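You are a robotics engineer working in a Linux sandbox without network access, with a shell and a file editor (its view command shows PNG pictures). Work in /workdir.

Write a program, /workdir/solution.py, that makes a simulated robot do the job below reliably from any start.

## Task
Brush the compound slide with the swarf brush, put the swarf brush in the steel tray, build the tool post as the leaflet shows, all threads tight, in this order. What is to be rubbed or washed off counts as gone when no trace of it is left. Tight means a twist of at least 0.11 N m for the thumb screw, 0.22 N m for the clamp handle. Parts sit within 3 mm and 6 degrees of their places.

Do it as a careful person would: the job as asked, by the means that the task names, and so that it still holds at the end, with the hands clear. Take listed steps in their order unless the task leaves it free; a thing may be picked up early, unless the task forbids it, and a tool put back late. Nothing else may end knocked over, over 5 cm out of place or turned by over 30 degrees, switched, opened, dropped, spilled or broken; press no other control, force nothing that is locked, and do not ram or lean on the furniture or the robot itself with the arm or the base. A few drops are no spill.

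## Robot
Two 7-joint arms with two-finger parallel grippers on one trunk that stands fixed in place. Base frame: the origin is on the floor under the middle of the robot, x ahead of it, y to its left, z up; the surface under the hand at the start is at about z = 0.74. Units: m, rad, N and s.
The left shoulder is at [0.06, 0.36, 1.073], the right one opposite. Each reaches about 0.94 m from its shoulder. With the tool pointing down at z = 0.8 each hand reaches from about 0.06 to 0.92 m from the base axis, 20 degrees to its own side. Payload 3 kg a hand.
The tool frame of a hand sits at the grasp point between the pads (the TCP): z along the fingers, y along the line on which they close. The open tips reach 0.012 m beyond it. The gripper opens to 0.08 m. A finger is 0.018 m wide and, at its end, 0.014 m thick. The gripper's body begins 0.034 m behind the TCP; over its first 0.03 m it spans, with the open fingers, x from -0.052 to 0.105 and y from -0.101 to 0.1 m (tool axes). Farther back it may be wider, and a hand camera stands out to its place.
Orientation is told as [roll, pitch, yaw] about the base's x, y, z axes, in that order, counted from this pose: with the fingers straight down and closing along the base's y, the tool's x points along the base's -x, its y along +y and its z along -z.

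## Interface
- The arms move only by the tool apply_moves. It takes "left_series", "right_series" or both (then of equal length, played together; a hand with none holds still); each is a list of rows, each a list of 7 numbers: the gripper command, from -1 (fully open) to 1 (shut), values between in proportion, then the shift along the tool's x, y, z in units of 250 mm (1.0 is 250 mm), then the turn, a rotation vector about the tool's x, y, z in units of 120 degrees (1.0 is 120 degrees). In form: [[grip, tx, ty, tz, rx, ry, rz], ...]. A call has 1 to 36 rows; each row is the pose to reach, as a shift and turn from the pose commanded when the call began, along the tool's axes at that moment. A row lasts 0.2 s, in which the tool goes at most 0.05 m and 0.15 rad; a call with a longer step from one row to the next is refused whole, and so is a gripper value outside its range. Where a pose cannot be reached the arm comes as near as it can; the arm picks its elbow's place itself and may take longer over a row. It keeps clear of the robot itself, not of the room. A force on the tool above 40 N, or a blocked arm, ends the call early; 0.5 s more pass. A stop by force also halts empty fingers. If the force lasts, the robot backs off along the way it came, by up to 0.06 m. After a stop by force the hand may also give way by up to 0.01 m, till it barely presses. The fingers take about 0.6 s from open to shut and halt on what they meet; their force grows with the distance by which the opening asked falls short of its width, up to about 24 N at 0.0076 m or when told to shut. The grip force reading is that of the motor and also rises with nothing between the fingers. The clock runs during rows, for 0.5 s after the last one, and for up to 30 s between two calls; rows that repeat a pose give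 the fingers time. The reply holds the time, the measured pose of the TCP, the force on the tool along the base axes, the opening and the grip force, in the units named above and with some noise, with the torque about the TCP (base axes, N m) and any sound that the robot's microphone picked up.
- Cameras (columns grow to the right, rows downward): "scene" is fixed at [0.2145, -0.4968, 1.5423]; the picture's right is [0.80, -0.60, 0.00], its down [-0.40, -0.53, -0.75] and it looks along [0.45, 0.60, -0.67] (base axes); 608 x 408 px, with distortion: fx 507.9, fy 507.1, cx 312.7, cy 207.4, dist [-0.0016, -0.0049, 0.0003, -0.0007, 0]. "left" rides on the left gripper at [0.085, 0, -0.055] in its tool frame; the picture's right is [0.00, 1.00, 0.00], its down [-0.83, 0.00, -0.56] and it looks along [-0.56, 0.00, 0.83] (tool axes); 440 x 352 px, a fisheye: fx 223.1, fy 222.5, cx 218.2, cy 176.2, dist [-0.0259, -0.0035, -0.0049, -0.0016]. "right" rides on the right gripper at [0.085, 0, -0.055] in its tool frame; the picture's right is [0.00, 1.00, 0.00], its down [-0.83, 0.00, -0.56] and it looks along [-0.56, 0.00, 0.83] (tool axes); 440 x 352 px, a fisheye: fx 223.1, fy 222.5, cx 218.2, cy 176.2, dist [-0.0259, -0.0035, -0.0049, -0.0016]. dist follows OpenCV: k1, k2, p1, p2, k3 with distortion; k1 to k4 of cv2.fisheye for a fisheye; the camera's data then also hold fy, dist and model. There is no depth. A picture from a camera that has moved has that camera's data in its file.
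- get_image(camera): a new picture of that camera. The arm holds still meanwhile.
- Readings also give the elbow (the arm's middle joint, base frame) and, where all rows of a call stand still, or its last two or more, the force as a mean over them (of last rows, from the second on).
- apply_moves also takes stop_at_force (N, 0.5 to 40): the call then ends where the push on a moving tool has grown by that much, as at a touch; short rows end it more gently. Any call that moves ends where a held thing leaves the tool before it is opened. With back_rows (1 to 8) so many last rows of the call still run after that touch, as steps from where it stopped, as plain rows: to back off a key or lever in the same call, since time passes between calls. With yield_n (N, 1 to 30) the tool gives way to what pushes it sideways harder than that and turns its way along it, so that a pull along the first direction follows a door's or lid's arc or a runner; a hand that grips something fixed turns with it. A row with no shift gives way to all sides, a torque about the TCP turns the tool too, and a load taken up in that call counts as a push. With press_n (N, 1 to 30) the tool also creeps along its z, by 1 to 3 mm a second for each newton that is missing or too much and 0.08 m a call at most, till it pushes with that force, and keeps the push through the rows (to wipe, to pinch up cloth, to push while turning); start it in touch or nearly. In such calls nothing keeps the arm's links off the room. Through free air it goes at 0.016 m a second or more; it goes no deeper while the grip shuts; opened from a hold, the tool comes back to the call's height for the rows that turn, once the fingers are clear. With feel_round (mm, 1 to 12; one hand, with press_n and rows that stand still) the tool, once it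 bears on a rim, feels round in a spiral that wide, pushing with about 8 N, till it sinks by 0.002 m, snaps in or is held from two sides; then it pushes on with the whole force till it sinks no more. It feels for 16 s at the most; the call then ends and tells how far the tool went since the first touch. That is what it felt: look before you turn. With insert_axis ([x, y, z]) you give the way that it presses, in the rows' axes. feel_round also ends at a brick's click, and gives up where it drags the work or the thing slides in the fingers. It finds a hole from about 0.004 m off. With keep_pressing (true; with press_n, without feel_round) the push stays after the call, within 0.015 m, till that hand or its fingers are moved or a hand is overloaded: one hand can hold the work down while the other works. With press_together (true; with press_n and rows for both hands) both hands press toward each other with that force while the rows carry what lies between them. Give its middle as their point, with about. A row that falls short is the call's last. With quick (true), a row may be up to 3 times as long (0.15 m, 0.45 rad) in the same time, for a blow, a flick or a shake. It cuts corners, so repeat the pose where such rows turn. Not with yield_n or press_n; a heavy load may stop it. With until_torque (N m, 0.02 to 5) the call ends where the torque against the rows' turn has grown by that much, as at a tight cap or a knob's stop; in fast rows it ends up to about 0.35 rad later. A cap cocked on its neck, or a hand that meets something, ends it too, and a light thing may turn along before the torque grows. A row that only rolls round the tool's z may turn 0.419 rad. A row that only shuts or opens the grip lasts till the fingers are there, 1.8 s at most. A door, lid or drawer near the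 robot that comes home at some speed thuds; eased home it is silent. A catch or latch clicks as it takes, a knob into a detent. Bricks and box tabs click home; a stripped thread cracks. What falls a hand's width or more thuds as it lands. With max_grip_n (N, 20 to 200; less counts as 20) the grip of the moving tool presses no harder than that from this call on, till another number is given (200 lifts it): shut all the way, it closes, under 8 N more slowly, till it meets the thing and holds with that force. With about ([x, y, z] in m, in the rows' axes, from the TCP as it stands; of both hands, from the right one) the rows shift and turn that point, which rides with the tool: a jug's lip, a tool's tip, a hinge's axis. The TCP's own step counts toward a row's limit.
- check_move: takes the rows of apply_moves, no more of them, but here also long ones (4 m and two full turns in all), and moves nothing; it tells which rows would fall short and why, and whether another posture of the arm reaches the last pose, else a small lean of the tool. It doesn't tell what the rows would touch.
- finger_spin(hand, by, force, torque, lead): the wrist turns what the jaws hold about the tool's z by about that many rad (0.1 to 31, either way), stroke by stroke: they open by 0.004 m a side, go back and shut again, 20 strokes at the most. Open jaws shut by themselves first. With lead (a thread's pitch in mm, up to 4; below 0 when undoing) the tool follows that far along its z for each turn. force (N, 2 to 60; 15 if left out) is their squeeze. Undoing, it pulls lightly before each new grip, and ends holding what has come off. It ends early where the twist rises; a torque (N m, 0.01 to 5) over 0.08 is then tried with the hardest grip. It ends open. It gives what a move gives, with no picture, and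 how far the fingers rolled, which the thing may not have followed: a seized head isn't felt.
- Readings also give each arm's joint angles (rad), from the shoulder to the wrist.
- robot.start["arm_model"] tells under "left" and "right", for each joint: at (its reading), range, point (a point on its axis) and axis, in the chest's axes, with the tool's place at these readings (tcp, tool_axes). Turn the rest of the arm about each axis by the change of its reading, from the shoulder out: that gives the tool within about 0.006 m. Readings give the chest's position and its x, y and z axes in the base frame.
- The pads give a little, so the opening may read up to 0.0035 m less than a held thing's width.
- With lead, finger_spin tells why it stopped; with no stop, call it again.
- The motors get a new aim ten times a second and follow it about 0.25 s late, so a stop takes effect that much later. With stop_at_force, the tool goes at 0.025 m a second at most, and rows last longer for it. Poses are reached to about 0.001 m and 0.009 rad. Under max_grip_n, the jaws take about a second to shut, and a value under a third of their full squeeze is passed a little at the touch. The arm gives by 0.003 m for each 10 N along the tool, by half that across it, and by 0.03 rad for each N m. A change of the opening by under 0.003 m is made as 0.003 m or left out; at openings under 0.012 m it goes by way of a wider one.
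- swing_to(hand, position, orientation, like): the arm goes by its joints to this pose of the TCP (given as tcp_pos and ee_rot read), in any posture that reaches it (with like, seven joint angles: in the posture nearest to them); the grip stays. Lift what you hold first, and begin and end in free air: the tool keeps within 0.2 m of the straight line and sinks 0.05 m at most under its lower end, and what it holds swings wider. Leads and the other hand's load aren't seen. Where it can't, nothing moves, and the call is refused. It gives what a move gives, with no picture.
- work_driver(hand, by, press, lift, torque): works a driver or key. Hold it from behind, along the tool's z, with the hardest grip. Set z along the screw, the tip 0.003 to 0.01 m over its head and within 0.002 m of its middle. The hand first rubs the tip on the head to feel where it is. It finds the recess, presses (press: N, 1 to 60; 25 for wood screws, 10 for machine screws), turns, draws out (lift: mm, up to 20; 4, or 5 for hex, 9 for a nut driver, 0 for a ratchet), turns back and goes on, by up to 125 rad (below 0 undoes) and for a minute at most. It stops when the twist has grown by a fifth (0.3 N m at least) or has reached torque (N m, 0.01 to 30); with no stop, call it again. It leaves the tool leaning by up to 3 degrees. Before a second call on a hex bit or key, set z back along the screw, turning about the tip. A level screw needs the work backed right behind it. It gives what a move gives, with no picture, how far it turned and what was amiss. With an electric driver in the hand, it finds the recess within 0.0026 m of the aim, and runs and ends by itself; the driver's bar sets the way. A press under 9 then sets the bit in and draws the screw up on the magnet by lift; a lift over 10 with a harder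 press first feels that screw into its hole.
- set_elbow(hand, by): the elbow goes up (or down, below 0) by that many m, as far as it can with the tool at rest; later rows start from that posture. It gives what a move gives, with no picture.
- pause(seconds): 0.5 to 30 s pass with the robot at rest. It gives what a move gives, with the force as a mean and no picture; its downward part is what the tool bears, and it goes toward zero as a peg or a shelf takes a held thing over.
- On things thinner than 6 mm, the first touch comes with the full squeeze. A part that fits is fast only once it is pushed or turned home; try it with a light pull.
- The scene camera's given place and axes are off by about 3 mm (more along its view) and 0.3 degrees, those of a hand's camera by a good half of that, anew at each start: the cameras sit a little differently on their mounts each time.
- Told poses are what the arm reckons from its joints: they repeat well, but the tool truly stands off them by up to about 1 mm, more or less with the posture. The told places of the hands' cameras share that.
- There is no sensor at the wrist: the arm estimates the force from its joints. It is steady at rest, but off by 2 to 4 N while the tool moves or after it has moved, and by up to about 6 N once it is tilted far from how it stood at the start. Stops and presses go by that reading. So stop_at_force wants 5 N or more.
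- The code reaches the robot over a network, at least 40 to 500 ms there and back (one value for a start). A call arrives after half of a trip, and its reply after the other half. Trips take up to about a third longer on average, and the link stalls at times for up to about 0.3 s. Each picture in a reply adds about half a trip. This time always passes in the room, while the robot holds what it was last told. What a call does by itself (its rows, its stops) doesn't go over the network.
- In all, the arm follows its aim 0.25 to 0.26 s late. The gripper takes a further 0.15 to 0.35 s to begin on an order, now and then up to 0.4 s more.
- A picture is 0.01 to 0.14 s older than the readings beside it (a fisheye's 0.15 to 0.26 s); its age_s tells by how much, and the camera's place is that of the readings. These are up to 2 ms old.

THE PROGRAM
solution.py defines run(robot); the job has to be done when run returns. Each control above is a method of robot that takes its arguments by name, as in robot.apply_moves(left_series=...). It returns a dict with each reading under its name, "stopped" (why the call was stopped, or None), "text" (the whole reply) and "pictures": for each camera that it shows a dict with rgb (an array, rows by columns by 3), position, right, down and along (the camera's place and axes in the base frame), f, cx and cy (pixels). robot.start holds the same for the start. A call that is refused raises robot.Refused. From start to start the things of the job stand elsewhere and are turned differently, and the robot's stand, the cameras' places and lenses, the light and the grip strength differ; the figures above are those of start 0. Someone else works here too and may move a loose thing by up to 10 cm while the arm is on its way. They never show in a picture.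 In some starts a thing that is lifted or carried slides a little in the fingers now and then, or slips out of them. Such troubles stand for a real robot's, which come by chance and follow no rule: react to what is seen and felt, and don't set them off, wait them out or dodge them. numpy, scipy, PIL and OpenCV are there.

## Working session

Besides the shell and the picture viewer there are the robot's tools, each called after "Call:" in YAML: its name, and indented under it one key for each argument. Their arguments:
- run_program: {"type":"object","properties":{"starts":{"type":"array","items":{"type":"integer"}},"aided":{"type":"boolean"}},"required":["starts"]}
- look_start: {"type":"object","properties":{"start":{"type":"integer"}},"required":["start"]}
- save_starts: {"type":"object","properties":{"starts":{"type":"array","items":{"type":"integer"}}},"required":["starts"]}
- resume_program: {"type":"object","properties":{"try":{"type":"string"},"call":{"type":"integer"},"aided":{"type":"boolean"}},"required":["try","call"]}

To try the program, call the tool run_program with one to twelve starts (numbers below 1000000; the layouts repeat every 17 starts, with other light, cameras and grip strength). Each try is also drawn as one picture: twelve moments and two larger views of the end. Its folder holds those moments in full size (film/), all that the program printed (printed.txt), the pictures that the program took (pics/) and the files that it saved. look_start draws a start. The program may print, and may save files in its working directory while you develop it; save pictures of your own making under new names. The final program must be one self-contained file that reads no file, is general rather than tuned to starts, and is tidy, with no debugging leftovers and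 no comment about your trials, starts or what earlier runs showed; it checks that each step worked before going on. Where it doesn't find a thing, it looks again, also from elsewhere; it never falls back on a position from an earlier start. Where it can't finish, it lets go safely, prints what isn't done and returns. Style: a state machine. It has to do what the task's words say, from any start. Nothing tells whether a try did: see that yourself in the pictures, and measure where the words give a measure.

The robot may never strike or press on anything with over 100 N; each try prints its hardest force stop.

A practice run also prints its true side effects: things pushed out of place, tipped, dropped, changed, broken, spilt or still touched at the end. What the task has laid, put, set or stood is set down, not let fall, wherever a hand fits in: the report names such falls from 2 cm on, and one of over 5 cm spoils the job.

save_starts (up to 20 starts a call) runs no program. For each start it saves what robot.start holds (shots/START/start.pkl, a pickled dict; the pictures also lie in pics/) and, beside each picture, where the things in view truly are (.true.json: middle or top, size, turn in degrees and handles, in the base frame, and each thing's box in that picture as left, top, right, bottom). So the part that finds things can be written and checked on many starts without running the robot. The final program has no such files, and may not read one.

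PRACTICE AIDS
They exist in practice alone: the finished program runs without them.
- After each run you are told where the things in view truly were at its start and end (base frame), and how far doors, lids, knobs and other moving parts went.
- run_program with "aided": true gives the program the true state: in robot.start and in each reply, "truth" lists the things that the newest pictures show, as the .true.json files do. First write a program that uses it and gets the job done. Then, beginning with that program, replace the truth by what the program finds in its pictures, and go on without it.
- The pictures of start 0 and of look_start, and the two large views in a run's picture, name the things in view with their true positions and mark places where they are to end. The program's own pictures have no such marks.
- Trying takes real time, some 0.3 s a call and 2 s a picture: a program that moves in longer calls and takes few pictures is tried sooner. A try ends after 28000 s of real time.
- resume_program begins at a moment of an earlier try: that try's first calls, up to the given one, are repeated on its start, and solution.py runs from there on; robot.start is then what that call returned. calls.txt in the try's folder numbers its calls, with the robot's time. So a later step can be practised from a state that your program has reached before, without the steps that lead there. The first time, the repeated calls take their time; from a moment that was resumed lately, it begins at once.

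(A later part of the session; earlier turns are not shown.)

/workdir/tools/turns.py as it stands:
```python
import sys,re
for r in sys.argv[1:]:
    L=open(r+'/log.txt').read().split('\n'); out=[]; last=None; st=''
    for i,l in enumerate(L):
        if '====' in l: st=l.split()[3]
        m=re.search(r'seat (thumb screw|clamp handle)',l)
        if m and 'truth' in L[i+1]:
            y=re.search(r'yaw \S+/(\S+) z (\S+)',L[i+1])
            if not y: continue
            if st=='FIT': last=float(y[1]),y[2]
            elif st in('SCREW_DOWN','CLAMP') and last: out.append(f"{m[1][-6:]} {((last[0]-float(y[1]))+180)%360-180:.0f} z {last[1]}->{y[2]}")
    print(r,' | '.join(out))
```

```bash
cd /workdir && cut -c1-260 runs/029_start5/log.txt | grep -v "truth\|crank" | head -60
```

```text
[360 0s] plan stroke left 2.01 tilt 0.01 run 90 opening 27.2 [-0.  0.  3.] 180.0
[364 787s] reached  [ 0.22  1.09 -0.25]
[365 787s] YAW0 (164.0, [0.748, 0.157, 0.825], '', [('compound', [0.77, 0.074, 0.803], -90.0), ('tool tur', [0.771, 0.135, 0.802], 1.0), ('red turn', [0.768, 0.108, 0.798], 96.0)])
[369 794s] undone 60 (-133.0, [0.747, 0.156, 0.825], '', [('compound', [0.77, 0.074, 0.803], -90.0), ('tool tur', [0.771, 0.134, 0.802], 3.0), ('red turn', [0.768, 0.108, 0.798], 97.0)])
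[371 796s] step 10 -0.19 (-142.0, [0.747, 0.156, 0.825], '', [('compound', [0.77, 0.074, 0.803], -90.0), ('tool tur', [0.771, 0.134, 0.802], 3.0), ('red turn', [0.768, 0.108, 0.798], 97.0)])
[373 798s] step 20 -0.24 (-152.0, [0.747, 0.156, 0.825], '', [('compound', [0.77, 0.074, 0.803], -90.0), ('tool tur', [0.771, 0.134, 0.802], 3.0), ('red turn', [0.768, 0.108, 0.798], 97.0)])
[375 799s] step 30 -0.27 (-162.0, [0.747, 0.156, 0.825], '', [('compound', [0.77, 0.074, 0.803], -90.0), ('tool tur', [0.771, 0.134, 0.802], 3.0), ('red turn', [0.768, 0.108, 0.798], 97.0)])
[377 801s] step 40 -0.04 (-171.0, [0.747, 0.156, 0.825], '', [('compound', [0.77, 0.074, 0.803], -90.0), ('tool tur', [0.771, 0.134, 0.802], 3.0), ('red turn', [0.768, 0.108, 0.798], 97.0)])
[379 803s] step 50 -0.07 (179.0, [0.747, 0.156, 0.825], '', [('compound', [0.77, 0.074, 0.803], -90.0), ('tool tur', [0.771, 0.134, 0.802], 2.0), ('red turn', [0.768, 0.108, 0.798], 97.0)])
[381 804s] step 60 -0.14 (169.0, [0.748, 0.156, 0.825], '', [('compound', [0.77, 0.074, 0.803], -90.0), ('tool tur', [0.771, 0.134, 0.802], 2.0), ('red turn', [0.768, 0.108, 0.798], 97.0)])
[383 807s] opened (169.0, [0.748, 0.156, 0.825], '', [('compound', [0.77, 0.074, 0.803], -90.0), ('tool tur', [0.771, 0.134, 0.802], 2.0), ('red turn', [0.768, 0.108, 0.798], 97.0)])
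[387 814s] step 70 -0.02 (159.0, [0.747, 0.156, 0.825], '', [('compound', [0.77, 0.074, 0.803], -90.0), ('tool tur', [0.771, 0.134, 0.802], 2.0), ('red turn', [0.768, 0.108, 0.798], 97.0)])
[389 815s] step 80 -0.03 (149.0, [0.748, 0.156, 0.826], '', [('compound', [0.77, 0.074, 0.803], -90.0), ('tool tur', [0.771, 0.134, 0.802], 1.0), ('red turn', [0.768, 0.108, 0.798], 96.0)])
[391 817s] step 90 -0.11 (140.0, [0.748, 0.157, 0.826], '', [('compound', [0.77, 0.074, 0.803], -90.0), ('tool tur', [0.77, 0.134, 0.802], -2.0), ('red turn', [0.766, 0.108, 0.798], 93.0)])
[393 819s] step 100 -0.05 (130.0, [0.748, 0.157, 0.826], '', [('compound', [0.77, 0.074, 0.803], -90.0), ('tool tur', [0.77, 0.134, 0.803], -2.0), ('red turn', [0.765, 0.108, 0.798], 92.0)])
[395 820s] step 110 0.02 (122.0, [0.748, 0.157, 0.826], '', [('compound', [0.77, 0.074, 0.803], -90.0), ('tool tur', [0.77, 0.134, 0.803], -3.0), ('red turn', [0.765, 0.108, 0.798], 92.0)])
[397 822s] step 120 -0.05 (122.0, [0.748, 0.157, 0.826], '', [('compound', [0.77, 0.074, 0.803], -90.0), ('tool tur', [0.77, 0.134, 0.803], -3.0), ('red turn', [0.765, 0.108, 0.798], 92.0)])
[399 825s] opened (123.0, [0.749, 0.158, 0.825], '', [('compound', [0.77, 0.074, 0.803], -90.0), ('tool tur', [0.77, 0.134, 0.802], -2.0), ('red turn', [0.765, 0.108, 0.798], 92.0)])
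[403 831s] step 130 0.09 (123.0, [0.749, 0.157, 0.825], '', [('compound', [0.77, 0.074, 0.803], -90.0), ('tool tur', [0.771, 0.133, 0.802], -2.0), ('red turn', [0.767, 0.107, 0.798], 93.0)])
[405 833s] step 140 -0.09 (123.0, [0.749, 0.156, 0.825], '', [('compound', [0.77, 0.074, 0.803], -90.0), ('tool tur', [0.771, 0.133, 0.802], -2.0), ('red turn', [0.767, 0.107, 0.798], 93.0)])
[407 834s] step 150 0.13 (123.0, [0.749, 0.156, 0.825], '', [('compound', [0.77, 0.074, 0.803], -90.0), ('tool tur', [0.771, 0.133, 0.802], -2.0), ('red turn', [0.767, 0.107, 0.798], 93.0)])
[409 836s] step 160 -0.03 (125.0, [0.748, 0.156, 0.825], '', [('compound', [0.77, 0.074, 0.803], -90.0), ('tool tur', [0.77, 0.133, 0.802], 0.0), ('red turn', [0.767, 0.106, 0.798], 94.0)])
[411 838s] step 170 -0.14 (124.0, [0.748, 0.156, 0.825], '', [('compound', [0.77, 0.074, 0.803], -90.0), ('tool tur', [0.77, 0.133, 0.802], -1.0), ('red turn', [0.767, 0.106, 0.798], 94.0)])
[413 840s] step 180 0.05 (124.0, [0.747, 0.156, 0.825], '', [('compound', [0.77, 0.074, 0.803], -90.0), ('tool tur', [0.77, 0.133, 0.802], -1.0), ('red turn', [0.767, 0.106, 0.798], 94.0)])
[415 842s] opened (125.0, [0.747, 0.156, 0.825], '', [('compound', [0.77, 0.074, 0.803], -90.0), ('tool tur', [0.77, 0.133, 0.802], 0.0), ('red turn', [0.767, 0.106, 0.798], 95.0)])
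[421 852s]    !! stopped in row 3 (left hand): the torque grew by the amount asked; the commanded pose is now the measured one stopped in row 3 (left hand): the torque grew by the amount asked; the commanded pose is now the measured one
[423 855s]    !! stopped in row 3 (left hand): the torque grew by the amount asked; the commanded pose is now the measured one stopped in row 3 (left hand): the torque grew by the amount asked; the commanded pose is now the measured one
[433 868s]    !! stopped in row 2 (left hand): the torque grew by the amount asked; the commanded pose is now the measured one stopped in row 2 (left hand): the torque grew by the amount asked; the commanded pose is now the measured one
[437 873s]    !! stopped in row 3 (left hand): the torque grew by the amount asked; the commanded pose is now the measured one stopped in row 3 (left hand): the torque grew by the amount asked; the commanded pose is now the measured one
[441 878s]    !! stopped in row 2 (left hand): the torque grew by the amount asked; the commanded pose is now the measured one stopped in row 2 (left hand): the torque grew by the amount asked; the commanded pose is now the measured one
[445 883s]    !! stopped in row 2 (left hand): the torque grew by the amount asked; the commanded pose is now the measured one stopped in row 2 (left hand): the torque grew by the amount asked; the commanded pose is now the measured one
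[447 886s]    !! stopped in row 3 (left hand): the torque grew by the amount asked; the commanded pose is now the measured one stopped in row 3 (left hand): the torque grew by the amount asked; the commanded pose is now the measured one
[449 888s]    !! stopped in row 2 (left hand): the torque grew by the amount asked; the commanded pose is now the measured one stopped in row 2 (left hand): the torque grew by the amount asked; the commanded pose is now the measured one
[455 896s]    !! stopped in row 3 (left hand): the torque grew by the amount asked; the commanded pose is now the measured one stopped in row 3 (left hand): the torque grew by the amount asked; the commanded pose is now the measured one
[457 898s]    !! stopped in row 2 (left hand): the torque grew by the amount asked; the commanded pose is now the measured one stopped in row 2 (left hand): the torque grew by the amount asked; the commanded pose is now the measured one
[459 901s]    !! stopped in row 3 (left hand): the torque grew by the amount asked; the commanded pose is now the measured one stopped in row 3 (left hand): the torque grew by the amount asked; the commanded pose is now the measured one
[469 914s]    !! stopped in row 3 (left hand): the torque grew by the amount asked; the commanded pose is now the measured one stopped in row 3 (left hand): the torque grew by the amount asked; the commanded pose is now the measured one
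[470 915s] STAIR thumb screw open 0.08 0.1* 0.13* 0.16 0.13 0.1 0.07 0.055* 0.07 0.055* 0.07 0.055* 0.07 0.055* 0.07* 0.085* 0.1 0.085 0.07* 0.085* 0.1* 0.115 0.1 0.085 0.07 0.055*
[472 918s]    !! stopped in row 2 (left hand): the torque grew by the amount asked; the commanded pose is now the measured one stopped in row 2 (left hand): the torque grew by the amount asked; the commanded pose is now the measured one
[478 928s]    !! stopped in row 3 (left hand): the torque grew by the amount asked; the commanded pose is now the measured one stopped in row 3 (left hand): the torque grew by the amount asked; the commanded pose is now the measured one
[482 934s]    !! stopped in row 3 (left hand): the torque grew by the amount asked; the commanded pose is now the measured one stopped in row 3 (left hand): the torque grew by the amount asked; the commanded pose is now the measured one
[486 942s]    !! stopped in row 3 (left hand): the torque grew by the amount asked; the commanded pose is now the measured one stopped in row 3 (left hand): the torque grew by the amount asked; the commanded pose is now the measured one
[492 952s]    !! stopped in row 3 (left hand): the torque grew by the amount asked; the commanded pose is now the measured one stopped in row 3 (left hand): the torque grew by the amount asked; the commanded pose is now the measured one
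[500 966s]    !! stopped in row 3 (left hand): the torque grew by the amount asked; the commanded pose is now the measured one stopped in row 3 (left hand): the torque grew by the amount asked; the commanded pose is now the measured one
[504 972s]    !! stopped in row 3 (left hand): the torque grew by the amount asked; the commanded pose is now the measured one stopped in row 3 (left hand): the torque grew by the amount asked; the commanded pose is now the measured one
[506 976s]    !! stopped in row 3 (left hand): the torque grew by the amount asked; the commanded pose is now the measured one stopped in row 3 (left hand): the torque grew by the amount asked; the commanded pose is now the measured one
[508 979s]    !! stopped in row 3 (left hand): the torque grew by the amount asked; the commanded pose is now the measured one stopped in row 3 (left hand): the torque grew by the amount asked; the commanded pose is now the measured one
[514 989s]    !! stopped in row 3 (left hand): the torque grew by the amount asked; the commanded pose is now the measured one stopped in row 3 (left hand): the torque grew by the amount asked; the commanded pose is now the measured one
[518 996s]    !! stopped in row 3 (left hand): the torque grew by the amount asked; the commanded pose is now the measured one stopped in row 3 (left hand): the torque grew by the amount asked; the commanded pose is now the measured one
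[520 1000s]    !! stopped in row 3 (left hand): the torque grew by the amount asked; the commanded pose is now the measured one stopped in row 3 (left hand): the torque grew by the amount asked; the commanded pose is now the measured one
[521 1002s] STAIR thumb screw shut 0.2 0.24* 0.27 0.24 0.21* 0.24 0.21* 0.225 0.21* 0.225 0.21 0.195* 0.21 0.195 0.18 0.165* 0.18 0.165* 0.18* 0.195* 0.21 0.195 0.18* 0.195 0.18* 0.195*
[522 1002s] after stair (123.0, [0.748, 0.157, 0.825], '', [('compound', [0.77, 0.074, 0.803], -90.0), ('tool tur', [0.77, 0.134, 0.802], -3.0), ('red turn', [0.772, 0.095, 0.787], 41.0)])
[524 1006s] grip thumb screw 17.1 [-1.   2.3 -0.6]
[525 1007s] stroke thumb screw 1 90 90.18 torque [ 0.12 -0.12 -0.17] force [ 1.9  0.1 -0.7] None
[526 1007s] fast (123.0, [0.748, 0.157, 0.825], '', [('compound', [0.77, 0.074, 0.803], -90.0), ('tool tur', [0.77, 0.134, 0.802], -2.0), ('red turn', [0.772, 0.095, 0.787], 163.0)])
[527 1010s] grip thumb screw 17.1 [-0.3  2.7 -2.1]
[528 1012s] stroke thumb screw 1 90 90.18 torque [-0.12 -0.14 -0.08] force [ 1.8  1.4 -3.1] None
[529 1012s] fast (123.0, [0.748, 0.157, 0.825], '', [('compound', [0.77, 0.074, 0.803], -90.0), ('tool tur', [0.77, 0.134, 0.802], -2.0), ('red turn', [0.772, 0.095, 0.787], 163.0)])
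[530 1015s] grip thumb screw 17.1 [-0.4  2.6 -2.2]
[531 1017s] stroke thumb screw 1 90 90.3 torque [-0.1  -0.14 -0.03] force [ 1.   0.3 -1.5] None
```

```bash
cd /workdir && cut -c1-420 runs/029_start5/log.txt | grep -v "truth\|crank" | sed -n 61,82p
```

```text
[532 1017s] fast (122.0, [0.748, 0.157, 0.825], '', [('compound', [0.77, 0.074, 0.803], -90.0), ('tool tur', [0.77, 0.134, 0.802], -3.0), ('red turn', [0.772, 0.094, 0.787], 130.0)])
[535 1034s]    !! the twist at the wrist rose to the torque asked for fingers rolled: 0.035 | strokes: 2 | stopped: the twist at the wrist rose to the torque asked for
[536 1034s] SPIN {'by': 0.4, 'force': 24, 'torque': 0.11, 'lead': 1.25} fingers rolled: 0.035 | strokes: 2 | stopped: the twist at the wrist rose to the torque asked for rolled -2.97 open 28.3 (124.0, [0.748, 0.157, 0.825], '', [('compound', [0.77, 0.074, 0.803], -90.0), ('tool tur', [0.77, 0.134, 0.802], -1.0), ('red turn', [0.772, 0.094, 0.787], 40.0)])
[538 1049s]    !! the twist at the wrist rose to the torque asked for fingers rolled: 0.262 | strokes: 2 | stopped: the twist at the wrist rose to the torque asked for
[539 1049s] SPIN {'by': 0.4, 'force': 24, 'torque': 0.15, 'lead': 1.25} fingers rolled: 0.262 | strokes: 2 | stopped: the twist at the wrist rose to the torque asked for rolled -23.77 open 28.3 (123.0, [0.749, 0.157, 0.825], '', [('compound', [0.77, 0.074, 0.803], -90.0), ('tool tur', [0.77, 0.134, 0.802], -2.0), ('red turn', [0.772, 0.094, 0.787], 39.0)])
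[542 1058s] SPIN {'by': 0.4, 'force': 24, 'torque': 0.2, 'lead': 1.25} fingers rolled: 0.401 | strokes: 1 rolled -22.74 open 28.3 (122.0, [0.749, 0.157, 0.825], '', [('compound', [0.77, 0.074, 0.803], -90.0), ('tool tur', [0.77, 0.134, 0.802], -3.0), ('red turn', [0.772, 0.094, 0.787], 43.0)])
[545 1066s] SPIN {'by': 0.4, 'force': 24, 'torque': 0.26, 'lead': 1.25} fingers rolled: 0.401 | strokes: 1 rolled -23.08 open 28.3 (122.0, [0.749, 0.158, 0.825], '', [('compound', [0.77, 0.074, 0.803], -90.0), ('tool tur', [0.77, 0.134, 0.802], -3.0), ('red turn', [0.772, 0.094, 0.787], 41.0)])
[548 1074s] SPIN {'by': 0.4, 'force': 24, 'torque': 0.35, 'lead': 1.25} fingers rolled: 0.401 | strokes: 1 rolled -22.85 open 28.3 (123.0, [0.748, 0.157, 0.825], '', [('compound', [0.77, 0.074, 0.803], -90.0), ('tool tur', [0.77, 0.134, 0.802], -2.0), ('red turn', [0.772, 0.094, 0.787], 50.0)])
[551 1089s] SPIN {'by': -0.4, 'force': 60, 'lead': -1.25} fingers rolled: -0.401 | strokes: 2 rolled 21.95 open 28.0 (143.0, [0.747, 0.155, 0.825], '', [('compound', [0.77, 0.074, 0.803], -90.0), ('tool tur', [0.771, 0.134, 0.802], 3.0), ('red turn', [0.772, 0.094, 0.787], 40.0)])
[554 1097s] SPIN {'by': -0.4, 'force': 60, 'lead': -1.25} fingers rolled: -0.401 | strokes: 1 rolled 23.1 open 28.0 (165.0, [0.747, 0.156, 0.825], '', [('compound', [0.77, 0.074, 0.803], -90.0), ('tool tur', [0.771, 0.134, 0.802], 2.0), ('red turn', [0.772, 0.094, 0.787], 40.0)])
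[557 1105s] SPIN {'by': 0.4, 'force': 4, 'lead': 1.25} fingers rolled: 0.401 | strokes: 1 rolled -22.97 open 28.3 (142.0, [0.748, 0.156, 0.825], '', [('compound', [0.77, 0.074, 0.803], -90.0), ('tool tur', [0.771, 0.134, 0.802], 1.0), ('red turn', [0.772, 0.094, 0.787], 40.0)])
[560 1113s] SPIN {'by': 0.4, 'force': 4, 'lead': 1.25} fingers rolled: 0.401 | strokes: 1 rolled -22.85 open 28.3 (125.0, [0.748, 0.157, 0.825], '', [('compound', [0.77, 0.074, 0.803], -90.0), ('tool tur', [0.77, 0.134, 0.802], -2.0), ('red turn', [0.772, 0.094, 0.787], 50.0)])
[563 1121s] SPIN {'by': 0.4, 'force': 4, 'lead': 1.25} fingers rolled: 0.401 | strokes: 1 rolled -22.74 open 28.3 (123.0, [0.748, 0.157, 0.825], '', [('compound', [0.77, 0.074, 0.803], -90.0), ('tool tur', [0.77, 0.133, 0.802], -2.0), ('red turn', [0.772, 0.094, 0.787], 40.0)])
[566 1129s] SPIN {'by': 0.4, 'force': 8, 'lead': 1.25} fingers rolled: 0.401 | strokes: 1 rolled -23.08 open 28.3 (123.0, [0.748, 0.157, 0.825], '', [('compound', [0.77, 0.074, 0.803], -90.0), ('tool tur', [0.77, 0.133, 0.802], -2.0), ('red turn', [0.772, 0.094, 0.787], 45.0)])
[569 1137s] SPIN {'by': 0.4, 'force': 8, 'lead': 1.25} fingers rolled: 0.401 | strokes: 1 rolled -22.68 open 28.3 (123.0, [0.748, 0.157, 0.825], '', [('compound', [0.77, 0.074, 0.803], -90.0), ('tool tur', [0.77, 0.133, 0.802], -2.0), ('red turn', [0.772, 0.094, 0.787], 42.0)])
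[572 1145s] SPIN {'by': 0.4, 'force': 15, 'lead': 1.25} fingers rolled: 0.401 | strokes: 1 rolled -23.25 open 28.3 (123.0, [0.748, 0.157, 0.825], '', [('compound', [0.77, 0.074, 0.803], -90.0), ('tool tur', [0.77, 0.133, 0.802], -2.0), ('red turn', [0.772, 0.094, 0.787], 43.0)])
[575 1153s] SPIN {'by': 0.4, 'force': 15, 'lead': 1.25} fingers rolled: 0.401 | strokes: 1 rolled -22.45 open 28.3 (123.0, [0.748, 0.157, 0.825], '', [('compound', [0.77, 0.074, 0.803], -90.0), ('tool tur', [0.77, 0.134, 0.802], -2.0), ('red turn', [0.772, 0.094, 0.787], 48.0)])
[578 1161s] SPIN {'by': 0.4, 'force': 24, 'lead': 1.25} fingers rolled: 0.401 | strokes: 1 rolled -22.91 open 28.3 (122.0, [0.748, 0.157, 0.825], '', [('compound', [0.77, 0.074, 0.803], -90.0), ('tool tur', [0.77, 0.134, 0.802], -3.0), ('red turn', [0.772, 0.094, 0.787], 44.0)])
[581 1176s] SPIN {'by': 0.4, 'force': 24, 'lead': 1.25} fingers rolled: 0.401 | strokes: 2 rolled -22.16 open 28.3 (123.0, [0.748, 0.157, 0.825], '', [('compound', [0.77, 0.074, 0.803], -90.0), ('tool tur', [0.77, 0.134, 0.802], -2.0), ('red turn', [0.772, 0.094, 0.787], 44.0)])
[583 1179s] ==== ORIENT thrust washer real 1999s
[583 1179s] Traceback (most recent call last):
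  File "solution.py", line 2326, in run
```

```bash
cd /workdir && python3 tools/turns.py runs/031* runs/032* | sed 's/z 0.83->0.825//g' | cut -c1-200; for r in runs/031* runs/032*; do echo -n "$r: "; awk '/====/{st=$4} st=="ALIGN" && /seat (red|blue) tool/{sub(/.*seat /,""); printf "%s | ", $0} END{print ""}' $r/log.txt | sed 's/  */ /g' | cut -c1-420; done; grep -h "grip clamp" runs/03[12]*/log.txt | awk '{printf "%s ", $6}'
```

```text
runs/031_start34  screw 20  |  screw 13  |  screw 18  |  screw 13  | handle -44 z 0.875->0.868
runs/031_start35  screw 25  |  screw 24  |  screw 19  |  screw 23  | handle -14 z 0.875->0.868
runs/031_start36  screw 18  |  screw 21  |  screw 15  |  screw 20  | handle -39 z 0.875->0.868
runs/031_start38  screw 10  |  screw 13  |  screw 23  |  screw 24  | handle -10 z 0.875->0.868
runs/032_start40  screw 15  |  screw 29  |  screw 24  |  screw 10 
runs/032_start41  screw 28  |  screw 11  |  screw 23  |  screw 34  | handle -40 z 0.875->0.868
runs/032_start42  screw 23  |  screw 17  |  screw 17  |  screw 18  | handle -13 z 0.875->0.868
runs/032_start45  screw 29  |  screw 20  |  screw 34  |  screw 35  | handle -26 z 0.875->0.868
runs/032_start46  screw 13  |  screw 26  |  screw 15  |  screw 19  | handle -90 z 0.874->0.868
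runs/032_start47  screw 19  |  screw 22  |  screw 28  |  screw 19  | handle 1 z 0.875->0.868
runs/032_start48  screw 26  |  screw 25  |  screw 16  |  screw 26  | handle -14 z 0.875->0.868
runs/032_start49  screw 30  |  screw 28  |  screw 34  |  screw 31  | handle 10 z 0.875->0.868
runs/031_start34: blue tool 0.73 0.51 [ 0.42 0.19 0.42 0.02 -0.14 -0.02] | red tool 0.67 0.5 [-0.85 -0.17 0.22 -0. 0.36 -0.34] | 
runs/031_start35: blue tool 0.71 0.57 [ 0.06 -0.06 0.26 -0.01 -0.16 -0.39] | red tool 0.69 0.46 [ 0.67 -0.38 -0.01 -0.02 -0.08 0.22] | 
runs/031_start36: blue tool 0.7 0.5 [ 0.01 -0.31 0.12 -0.01 -0.26 -0.35] | red tool 0.67 0.46 [ 0.43 -0.37 -0.01 -0.03 0.07 -0.07] | 
runs/031_start38: blue tool 0.78 0.53 [ 0.53 0.17 0.16 -0.06 -0.38 0.22] | red tool 0.71 0.49 [ 0.76 -0.46 -0.14 -0.05 -0.06 0.34] | 
runs/032_start40: blue tool 0.76 0.44 [ 0.56 -0.11 0.01 -0.04 -0.06 -0.03] | red tool 0.72 0.47 [ 1.61 -4.7 0.06 0.1 0.06 2.99] | red tool 0.71 0.47 [ 0.03 -0.22 0.26 0.06 0.07 -0.49] | 
runs/032_start41: blue tool 0.75 0.5 [ 0.71 -0.13 -0.75 -0. -0.4 -0.17] | red tool 0.68 -0.01 [-3.49 -1.57 -0.73 -0.05 -0.05 -2.24] | red tool 0.64 0.0 [-0.2 -0.82 -0.08 -0.05 -0.4 -0.43] | 
runs/032_start42: blue tool 0.75 0.48 [ 0.11 0.05 -0.15 0. -0.4 -0.15] | red tool 0.74 0.46 [ 1.34 -1.03 0.03 -0.02 -0.06 0.96] | red tool 0.75 0.44 [ 0.11 -0.48 -0.13 -0.03 0.05 -0.29] | 
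runs/032_start45: blue tool 0.77 0.52 [-0.34 0.73 0.61 -0. -0.18 4.02] | blue tool 0.78 0.47 [ 0.73 0.36 -0.45 -0.03 -0.38 0.08] | red tool 0.72 0.43 [ 0.5 -0.66 0.19 -0.02 0.12 2.58] | red tool 0.74 0.42 [-0.05 -0.28 0.13 -0.01 0.08 -0.24] | 
runs/032_start46: blue tool 0.75 0.53 [ 0.17 -0.16 -0.15 -0. -0.39 -0.52] | red tool 0.75 0.43 [ 1.19 -0.89 -0.18 -0.01 -0.04 0.96] | red tool 0.73 0.45 [-0.75 0.5 -0.14 0. 0.07 0.57] | 
runs/032_start47: blue tool 0.78 0.54 [ 0.07 -0.31 0.21 0. -0.33 -0.08] | red tool 0.73 0.45 [ 0.87 -0.64 0.07 -0.02 0.02 0.41] | 
runs/032_start48: blue tool 0.79 0.49 [ 0.57 -0. 0.07 0.02 -0.4 0.11] | red tool 0.75 0.45 [ 1.04 -1.13 0.13 -0. -0.17 1.61] | red tool 0.74 0.45 [ 0.17 0.18 0.1 -0.01 0.02 0.33] | 
runs/032_start49: blue tool 0.77 0.49 [ 0.88 0.09 0.12 0.02 -0.46 0.01] | red tool 0.74 0.45 [ 1.29 -1.45 0.03 -0.02 -0.11 2.13] | red tool 0.75 0.4 [-0.37 0.37 0.03 -0.04 -0.09 0.69] | 
26.6 26.8 26.9 27.0 25.9 27.5 27.8 27.0 27.3 27.8 26.9 27.5 26.9 27.3 26.8 27.7 
```

```bash
cd /workdir && for r in runs/031* runs/032*; do echo -n "$r: "; awk '/====/{if(st=="SCREW_DOWN") printf "| "; st=$4; n=0} st=="SCREW_DOWN" && $3=="stroke"{ if($4=="0.6") n++; else {if(n) printf "%dx%d ", n,$5; n=0; printf "%.0f ", $6}} END{print ""}' $r/log.txt; done
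```

```text
runs/031_start34: 17x90 5 19 | 17x90 5 24 | 17x90 5 6 | 17x90 3 5 | 
runs/031_start35: 17x90 38 5 7 | 17x90 1 | 1 4 | 17x90 3 2 | 17x90 9 5 | 
runs/031_start36: 17x90 6 19 | 17x90 7 3 | 17x90 1 2 | 17x90 21 15 | 
runs/031_start38: 17x90 2 10 | 17x90 3 12 | 17x90 1 3 | 17x90 11 19 | 
runs/032_start40: 17x90 3 4 | 53x30 28 30 15 30 30 12 30 30 12 19 | 17x90 1 24 | 17x90 3 7 | 
runs/032_start41: 21x75 3 7 | 17x90 4 5 | 17x90 6 90 4 7 | 21x75 16 74 1 1 | 
runs/032_start42: 17x90 2 7 | 17x90 3 8 | 17x90 2 1 | 17x90 2 7 | 
runs/032_start45: 17x90 2 7 | 17x90 2 12 | 17x90 1 21 | 17x90 0 0 | 
runs/032_start46: 17x90 3 4 | 17x90 0 4 | 17x90 6 13 | 21x75 2 16 | 
runs/032_start47: 17x90 90 1 3 | 17x90 1 6 | 26x60 2 50 2 57 1 2 | 17x90 3 3 | 
runs/032_start48: 21x75 3 14 | 17x90 4 5 | 17x90 1 4 | 17x90 6 1 | 
runs/032_start49: 21x75 2 | 5 8 | 17x90 0 1 | 17x90 1 1 | 17x90 1 1 | 
```

```bash
cd /workdir && for r in runs/031* runs/032*; do echo -n "${r: -2}: "; grep " crank [0-9]" $r/log.txt | tail -14 | awk '{printf "%s:%.1f ", $4,$5}'; echo; done; grep " crank [0-9]" runs/032_start40/log.txt | awk '$4>3.8' | cut -c1-100 | head -50
```

```text
34: 3.93:84.4 3.94:80.9 3.95:77.4 3.96:73.9 3.97:70.4 3.98:66.9 3.99:63.4 4.0:59.9 4.01:56.4 4.02:52.9 4.03:49.4 4.04:45.9 4.05:42.4 4.06:38.9 
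35: 4.02:52.0 4.03:48.5 4.04:45.0 4.05:41.5 4.06:38.0 4.07:34.5 4.08:31.0 4.09:27.5 4.1:24.0 4.11:20.5 4.12:17.0 4.13:13.5 4.14:10.0 4.15:6.5 
36: 4.05:58.9 4.06:55.4 4.07:51.9 4.08:48.4 4.09:44.9 4.1:41.4 4.11:37.9 4.12:34.4 4.12:30.9 4.13:27.4 4.14:23.9 4.15:20.4 4.16:16.9 4.17:13.4 
38: 4.04:45.7 4.05:42.2 4.06:38.7 4.07:35.2 4.08:31.7 4.09:28.2 4.1:24.7 4.11:21.2 4.12:17.7 4.13:14.2 4.14:10.7 4.15:7.2 4.16:3.7 4.17:0.2 
40: 4.22:-14.9 4.23:-18.4 4.24:-21.9 4.25:-25.4 4.26:-28.9 4.27:-32.4 4.28:-35.9 4.29:-39.4 4.3:-42.9 4.31:-46.4 4.32:-49.9 4.33:-53.4 4.34:-56.9 4.35:-60.4 
41: 3.95:65.1 3.96:61.6 3.97:58.1 3.98:54.6 3.98:51.1 3.99:47.5 4.0:44.0 4.01:40.5 4.02:37.0 4.03:33.5 4.04:30.1 4.05:26.5 4.06:23.0 4.07:19.5 
42: 4.03:51.0 4.04:47.5 4.05:44.0 4.06:40.5 4.06:37.0 4.07:33.5 4.08:30.1 4.09:26.6 4.1:23.1 4.11:19.6 4.12:16.1 4.13:12.6 4.14:9.1 4.15:5.5 
45: 3.98:-158.2 3.99:-161.7 4.0:-165.2 4.01:-168.7 4.02:-172.2 4.03:-175.7 4.04:-179.2 4.05:177.3 4.06:173.8 4.07:170.3 4.08:166.8 4.09:163.3 4.1:159.8 4.11:156.3 
46: 4.01:55.4 4.02:51.9 4.03:48.4 4.04:44.9 4.05:41.4 4.06:37.9 4.07:34.4 4.08:30.9 4.09:27.4 4.1:23.8 4.11:20.3 4.12:16.8 4.13:13.3 4.14:9.8 
47: 4.02:-172.6 4.03:-176.1 4.04:-179.6 4.05:176.9 4.06:173.4 4.07:169.9 4.08:166.4 4.09:162.9 4.1:159.4 4.11:155.9 4.12:152.4 4.13:148.9 4.14:145.4 4.15:141.9 
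48: 4.02:51.9 4.03:48.4 4.04:44.9 4.05:41.4 4.06:37.9 4.07:34.4 4.08:30.9 4.09:27.4 4.1:23.9 4.11:20.4 4.12:16.9 4.13:13.4 4.14:9.9 4.15:6.4 
49: 4.05:162.8 4.06:159.3 4.07:155.8 4.08:152.3 4.09:148.8 4.1:145.3 4.11:141.8 4.12:138.3 4.13:134.8 4.14:131.3 4.15:127.8 4.16:124.3 4.17:120.8 4.18:117.3 
[972 2517s] crank 3.91 97.17 1.28 [-1.  -2.3  0.9] True
[973 2518s] crank 3.92 93.67 0.26 [-0.1 -2.6  1.9] True
[974 2520s] crank 3.93 90.17 -0.3 [ 0.3 -1.7  2.5] True
[975 2521s] crank 3.94 86.67 1.31 [-1.4 -1.4  2.6] True
[976 2522s] crank 3.95 83.17 1.98 [-2.1 -0.9  1.9] True
[977 2523s] crank 3.96 79.67 2.62 [-2.9 -1.3  0.9] True
[978 2525s] crank 3.97 76.17 2.7 [-3.2 -1.7  2. ] True
[979 2526s] crank 3.98 72.66 1.31 [-1.9 -1.7  1.9] True
[980 2527s] crank 3.99 69.16 0.46 [-0.8 -0.8  1.1] True
[981 2529s] crank 4.0 65.66 1.22 [-1.7 -0.8  0.8] True
[982 2530s] crank 4.01 62.16 1.08 [-1.8 -1.1  0.2] True
[983 2531s] crank 4.02 58.66 1.15 [-2.2 -1.4 -0.3] True
[984 2533s] crank 4.03 55.16 0.29 [-2.3 -2.8  0. ] True
[985 2534s] crank 4.04 51.66 0.21 [-2.8 -3.2  0.3] True
[986 2535s] crank 4.05 48.16 0.96 [-2.9 -1.8  1.5] True
[987 2536s] crank 4.06 44.66 -0.38 [-2.4 -2.9  0.5] True
[988 2538s] crank 4.07 41.16 1.41 [-5.8 -3.2  0.4] True
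[989 2539s] crank 4.08 37.65 2.22 [-7.  -2.6 -0.3] True
[990 2540s] crank 4.09 34.15 2.18 [-8.9 -3.4  0.9] True
[991 2542s] crank 4.1 30.65 3.25 [-10.6  -2.5  -0.4] True
[992 2543s] crank 4.11 27.15 3.09 [-9.7 -1.5  0. ] True
[993 2544s] crank 4.12 23.65 3.16 [-8.8 -0.4  0.5] True
[994 2545s] crank 4.13 20.15 3.11 [-7.4  0.6  0.5] True
[995 2547s] crank 4.14 16.65 4.18 [-8.9  1.7  1. ] True
[996 2548s] crank 4.15 13.15 4.31 [-7.4  2.7  1.2] True
[997 2549s] crank 4.16 9.65 3.47 [-7.2  2.3  1.4] True
[998 2551s] crank 4.17 6.14 2.59 [-5.6  2.  -0.2] True
[999 2552s] crank 4.18 2.64 1.39 [-6.3  1.1  0.9] True
[1000 2553s] crank 4.19 -0.86 1.38 [-1.4  1.4 -2. ] True
[1001 2554s] crank 4.19 -4.36 3.71 [-3.6  4.   0. ] True
[1002 2556s] crank 4.2 -7.86 2.74 [ 1.2  2.6 -2.2] True
[1003 2557s] crank 4.21 -11.36 4.53 [-1.9  5.   1.1] True
[1004 2558s] crank 4.22 -14.86 4.02 [-1.3  4.5 -0.5] True
[1005 2560s] crank 4.23 -18.36 3.99 [-0.6  4.4 -0.2] True
[1006 2561s] crank 4.24 -21.86 3.64 [ 3.3  2.6 -1.2] True
[1007 2562s] crank 4.25 -25.36 3.43 [ 3.8  2.  -0.6] True
[1008 2564s] crank 4.26 -28.86 3.78 [ 5.3  1.4 -0.7] True
[1009 2565s] crank 4.27 -32.37 5.13 [ 5.8  2.4 -0.2] True
[1010 2566s] crank 4.28 -35.87 2.9 [4.4 0.4 0.1] True
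[1011 2567s] crank 4.29 -39.37 7.04 [ 6.1  4.1 -0.4] True
[1012 2569s] crank 4.3 -42.87 2.39 [ 3.4  0.1 -0.5] True
[1013 2570s] crank 4.31 -46.37 4.82 [ 5.9  0.8 -0.4] True
[1014 2571s] crank 4.32 -49.87 10.26 [ 9.8  4.3 -0.9] True
[1015 2572s] crank 4.33 -53.37 6.72 [6.  3.2 0.1] True
[1016 2574s] crank 4.34 -56.87 12.8 [11.3  6.1  0.2] True
[1017 2575s] crank 4.35 -60.37 9.68 [8.4 4.8 0.4] True
```

```bash
cd /workdir && cat tools/dev.py | head -70; cat tools/plan.py; cat tools/ed.py; grep -n "Hemmed" -A6 src/a*; ls runs/032_start40/state*.pkl | tail -4
```

```text
import sys,glob,pickle,json,time,os
exec(''.join(open(f).read() for f in sorted(glob.glob('/workdir/src/[a-y]_*.py'))))
np.set_printoptions(precision=2,suppress=True,linewidth=170)
def grid(ims,n):
    ims=list(ims); h=max(i.shape[0] for i in ims); w=max(i.shape[1] for i in ims)
    ims=[np.pad(i,((0,h-i.shape[0]),(0,w-i.shape[1]),(0,0))) for i in ims]
    while len(ims)%n: ims.append(ims[0]*0)
    return np.vstack([np.hstack(ims[i:i+n]) for i in range(0,len(ims),n)])
def save(im,name='a'): cv2.imwrite(f'/workdir/view/{name}.png',np.ascontiguousarray(np.clip(im,0,255).astype(np.uint8)[:,:,::-1]))
CAM=np.eye(4); CAM[:3,3]=85,0,-55; _a=np.radians(34.2); CAM[:3,:3]=np.array([[0,1,0],[-np.cos(_a),0,-np.sin(_a)],[-np.sin(_a),0,np.cos(_a)]]).T
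def mkview(p,lens,opening=80):
    v=View(p,lens,None); v.hand=Thing(hand_kind(opening),v.told@inv(CAM)); v.raw=p['rgb']; return v
def loadpic(f):
    p=json.load(open(f.replace('.png','.json'))); p['rgb']=cv2.imread(f)[:,:,::-1].copy(); return p
def survey(L):
    yc,d=pickle.load(open(f'/workdir/data/L{L}.pkl','rb'))
    lenses={s:Lens(p) for s,p,t in d[:2]}
    truth={}
    for s,p,t in d:
        for x in (t['things'] if isinstance(t,dict) else t):
            if 'centre' in x: truth[(x['name'],tuple(np.round(x['centre'],2)))]=x
    return yc*1000,lenses,[mkview(p,lenses[s]) for s,p,t in d],list(truth.values())
def overlay(v,things,scene=None,centre=None,half=40,scale=4,edges=False):
    scene=things if scene is None else scene
    if centre is None: x0,y0,w,h=0,0,440,352
    else:
        c=v.project(np.array(centre,float)); x0,y0=int(c[0])-half,int(c[1])-half; w=h=2*half
    M=np.array([[scale,0,-x0*scale+scale/2-.5],[0,scale,-y0*scale+scale/2-.5]],float)
    im=cv2.warpAffine(getattr(v,'raw',v.rgb).astype(np.uint8),M,(int(w*scale),int(h*scale)),flags=cv2.INTER_CUBIC)
    for t in things:
        if t is v.hand:
            P=np.concatenate([s.creases(2)[:,0] for s in t.shapes()])
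        else: P=find_edges(v,t,scene,2).points
        for u in v.project(P)@M[:,:2].T+M[:,2]: cv2.circle(im,(int(u[0]*8),int(u[1]*8)),8 if scale>2 else 4,(0,255,255),-1,cv2.LINE_AA,3)
    return im
from scipy.spatial import cKDTree
def shapefit(build,p,cases,reach=3,sigma=1.5,pose_slack=None):
    """one GN step on the dict of params p; cases = [(thing, views, scene)]; poses are marginalised"""
    names=list(p); K=build(p); Ks=[build({**p,n:p[n]+1e-3}) for n in names]
    H=np.eye(len(names))/sigma**2; b=np.zeros(len(names))
    for thing,views,scene in cases:
        thing.kind=K; A=[];E=[]
        for v in views:
            e=find_edges(v,thing,scene,reach)
            if not len(e.points): continue
            o=thing.outline(v.eye)[:,0]; idx=cKDTree(o).query(e.points)[1]; J=[]
            for k in Ks:
                o2=Thing(k,thing.pose).outline(v.eye)[:,0]
                J.append(np.sum((o2-o)[idx]*e.slopes,1)/1e-3 if len(o2)==len(o) else np.zeros(len(idx)))
            J=np.array(J).T; J[np.abs(J)>20]=0
            A.append(np.c_[J,e.slopes,np.cross(e.points-thing.place,e.slopes)]); E.append(e)
        if not A: continue
        A=np.concatenate(A); e=Edges(*(np.concatenate([getattr(x,n) for x in E]) for n in Edges.__annotations__))
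        t,s=e.match(np.zeros(len(A)),reach*0.45); W=A.T*s/4; h=W@A; g=W@t; n=len(names)
        h[n:,n:]+=np.diag(1/(LEVEL if pose_slack is None else pose_slack)**2); S=h[:n,n:]@inv(h[n:,n:]); H+=h[:n,:n]-S@h[n:,:n]; b+=g[:n]-S@g[n:]
    d=np.linalg.solve(H,b); return {n:p[n]+x for n,x in zip(names,d)},np.sqrt(np.diag(inv(H)))
def show(p): print({k:round(float(v),1) for k,v in p.items()})
def staged(L):
    yc,lenses,views,truth=survey(L)
    slide=Thing(SLIDE,shift(770,yc+20,781)@turn('z',90) if L!=6 else shift(834,yc+17,781)@turn('z',35))
    oth=[Thing(TRAY,shift(745,yc+322,755)),Thing(BRUSH,shift(660,yc+155,768)@turn('z',-90)),Thing(BLUE_TOOL,shift(780,yc+232,768)),Thing(RED_TOOL,shift(785,yc-200,768)@turn('z',180)),Thing(WASHER,shift(660,yc-258,764))]
    if L not in(7,11,13,15): oth.append(Thing(HANDLE,shift(767,yc-275,773)))
    board=Thing(BOARD,shift(745,yc,755))
    fit({board:LEVEL,slide:LEVEL,**{l:MOUNT*1.5 for l in lenses.values()}},views,oth,(8,5,3,2))
    return yc,lenses,views,truth,board,slide,oth
NAMES={'steel tray':'tray','blue turning tool':'blue tool','red turning tool':'red tool'}
MID={'thumb screw':(0,0,-15),'compound slide':(-60,0,22.3),'tray':(0,0,9),'swarf brush':(-30,0,0),'blue tool':(3,0,0),'red tool':(3,0,0),'clamp handle':(33,0,9)}
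def compare(t,truth):
    c=point_in(t.pose,MID.get(t.kind.name,(0,0,0))); best=None
    for x in truth:
exec(open('/workdir/tools/dev.py').read())
TRACE=False
nod=lambda *s: np.zeros(s)
def one(L):
    b,arms=bench_of(L); out=[]; t0=time.time()
    def bring(th,goal,keep=False):
        s=th.kind.name.split()[-1 if th.kind not in(RED_TOOL,BLUE_TOOL) else 0][:3]+':'; p0=point_in(inv(b.board.pose),th.place).round().astype(int).tolist()
        try:
            for hop in range(4):
                T=b.terrain(th); R=Route(th.kind,goal,b.stops(th,T),T,arms,nod)
                p=R.pick(th); arm,G,hand,w=p.arm,inv(p.hold),p.hand,p.width; arm.load=th; arm.hold=inv(G); arm.width=w; arm.square=True
                c=appraise(hand[None],np.array([w]),T,[arm])[0][0,0]
                d=R.drop(arm); place,pose=d.place,d.local; th.pose=place.anchor.pose@pose; h2=th.pose@G; arm.load=None
                c2=appraise(h2[None],np.array([w]),T,[arm])[0][0,0]
                s+=f"{arm.side[0]}{angle_between(hand[:3,2],-UP):.0f}/{angle_between(h2[:3,2],-UP):.0f}"+(f"({c:.0f},{c2:.0f})" if max(c,c2)>3 else '')+('' if w==PINCHES[th.kind][0].width else f'w{w:.0f}')+('' if R.grasps is grasps_of(th.kind) else f'AWK{R.grasps.costs[np.argmin(np.abs(R.grasps.poses-G).sum((1,2)))]:.1f}')+(f'^{d.lift}' if d.lift else '')+('' if place is goal else '>S>' if place.catches else '>F>')
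                if place is goal: break
        except Setback as e: s+='FAIL'+str(e)[:8]+str(p0); th.pose=goal.anchor.pose@goal.poses[0]
        out.append(s)
    br=b.the(BRUSH); p=br.pose; bring(br,b.sweep(b.terrain(br))); br.pose=p; bring(br,b.tray_place())
    for seat in SEATS:
        th=b.spare(seat.kind)[0]; bring(th,b.goal(seat)); b.fitted[seat]=th
        if seat.kind is TURRET: th.pose=b.seat_pose(seat)
        if seat.kind is HANDLE:
            w=Worker.__new__(Worker); w.arms,w.bench=arms,b
            try: a,sl=w.plan_crank(th,nod); out[-1]+=f"[{a.side[0]}{angle_between(sl[:3,2],-UP):.0f}]"
            except Setback: out[-1]+='[FAIL]'
        elif seat.twist:
            T=b.terrain(th); t=Table(Place(th,SPINS,threaded=True),grasps_of(th.kind),T,arms); c,i=cheapest((t.costs+grasps_of(th.kind).costs[:,None])[:,:,:(1 if seat.kind is HANDLE else 24)])
            out[-1]+=f'[{t.runs[i]*15}@{angle_between(t.hands[i[1:]][:3,2],-UP):.0f},{c:.0f}]'; th.pose=b.seat_pose(seat)
    print(f'L{L} {time.time()-t0:.0f}s',' '.join(out),flush=True)
from multiprocessing import Pool
cv2.setNumThreads(1)
t=time.time(); print({k.name:len(grasps_of(k).poses) for k in PINCHES},time.time()-t)
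Pool(2).map(one,list(map(int,sys.argv[1].split(','))) if len(sys.argv)>1 else range(17),1)
import glob
def _f(f): return f if '/' in f else glob.glob(f'/workdir/src/{f}*')[0]
def sub(f,a,b,n=1):
    f=_f(f); s=open(f).read(); assert s.count(a)==n,(f,a,s.count(a)); open(f,'w').write(s.replace(a,b))
def between(f,a,b,new):
    f=_f(f); s=open(f).read(); assert s.count(a)==1,(f,a,s.count(a)); i=s.index(a); j=len(s) if b is None else s.index(b,i+1); open(f,'w').write(s[:i]+new+s[j:])
26:class Hemmed(Setback):
27-    """A thing cannot be taken to its goal from where it is."""
28-
29-    def __init__(self, thing, goal):
30-        super().__init__(f'no way is found to bring the {thing.kind.name} to its place')
31-        self.thing, self.goal = thing, goal
32-
runs/032_start40/state1139.pkl
runs/032_start40/state1141.pkl
runs/032_start40/state1174.pkl
runs/032_start40/state1176.pkl
```

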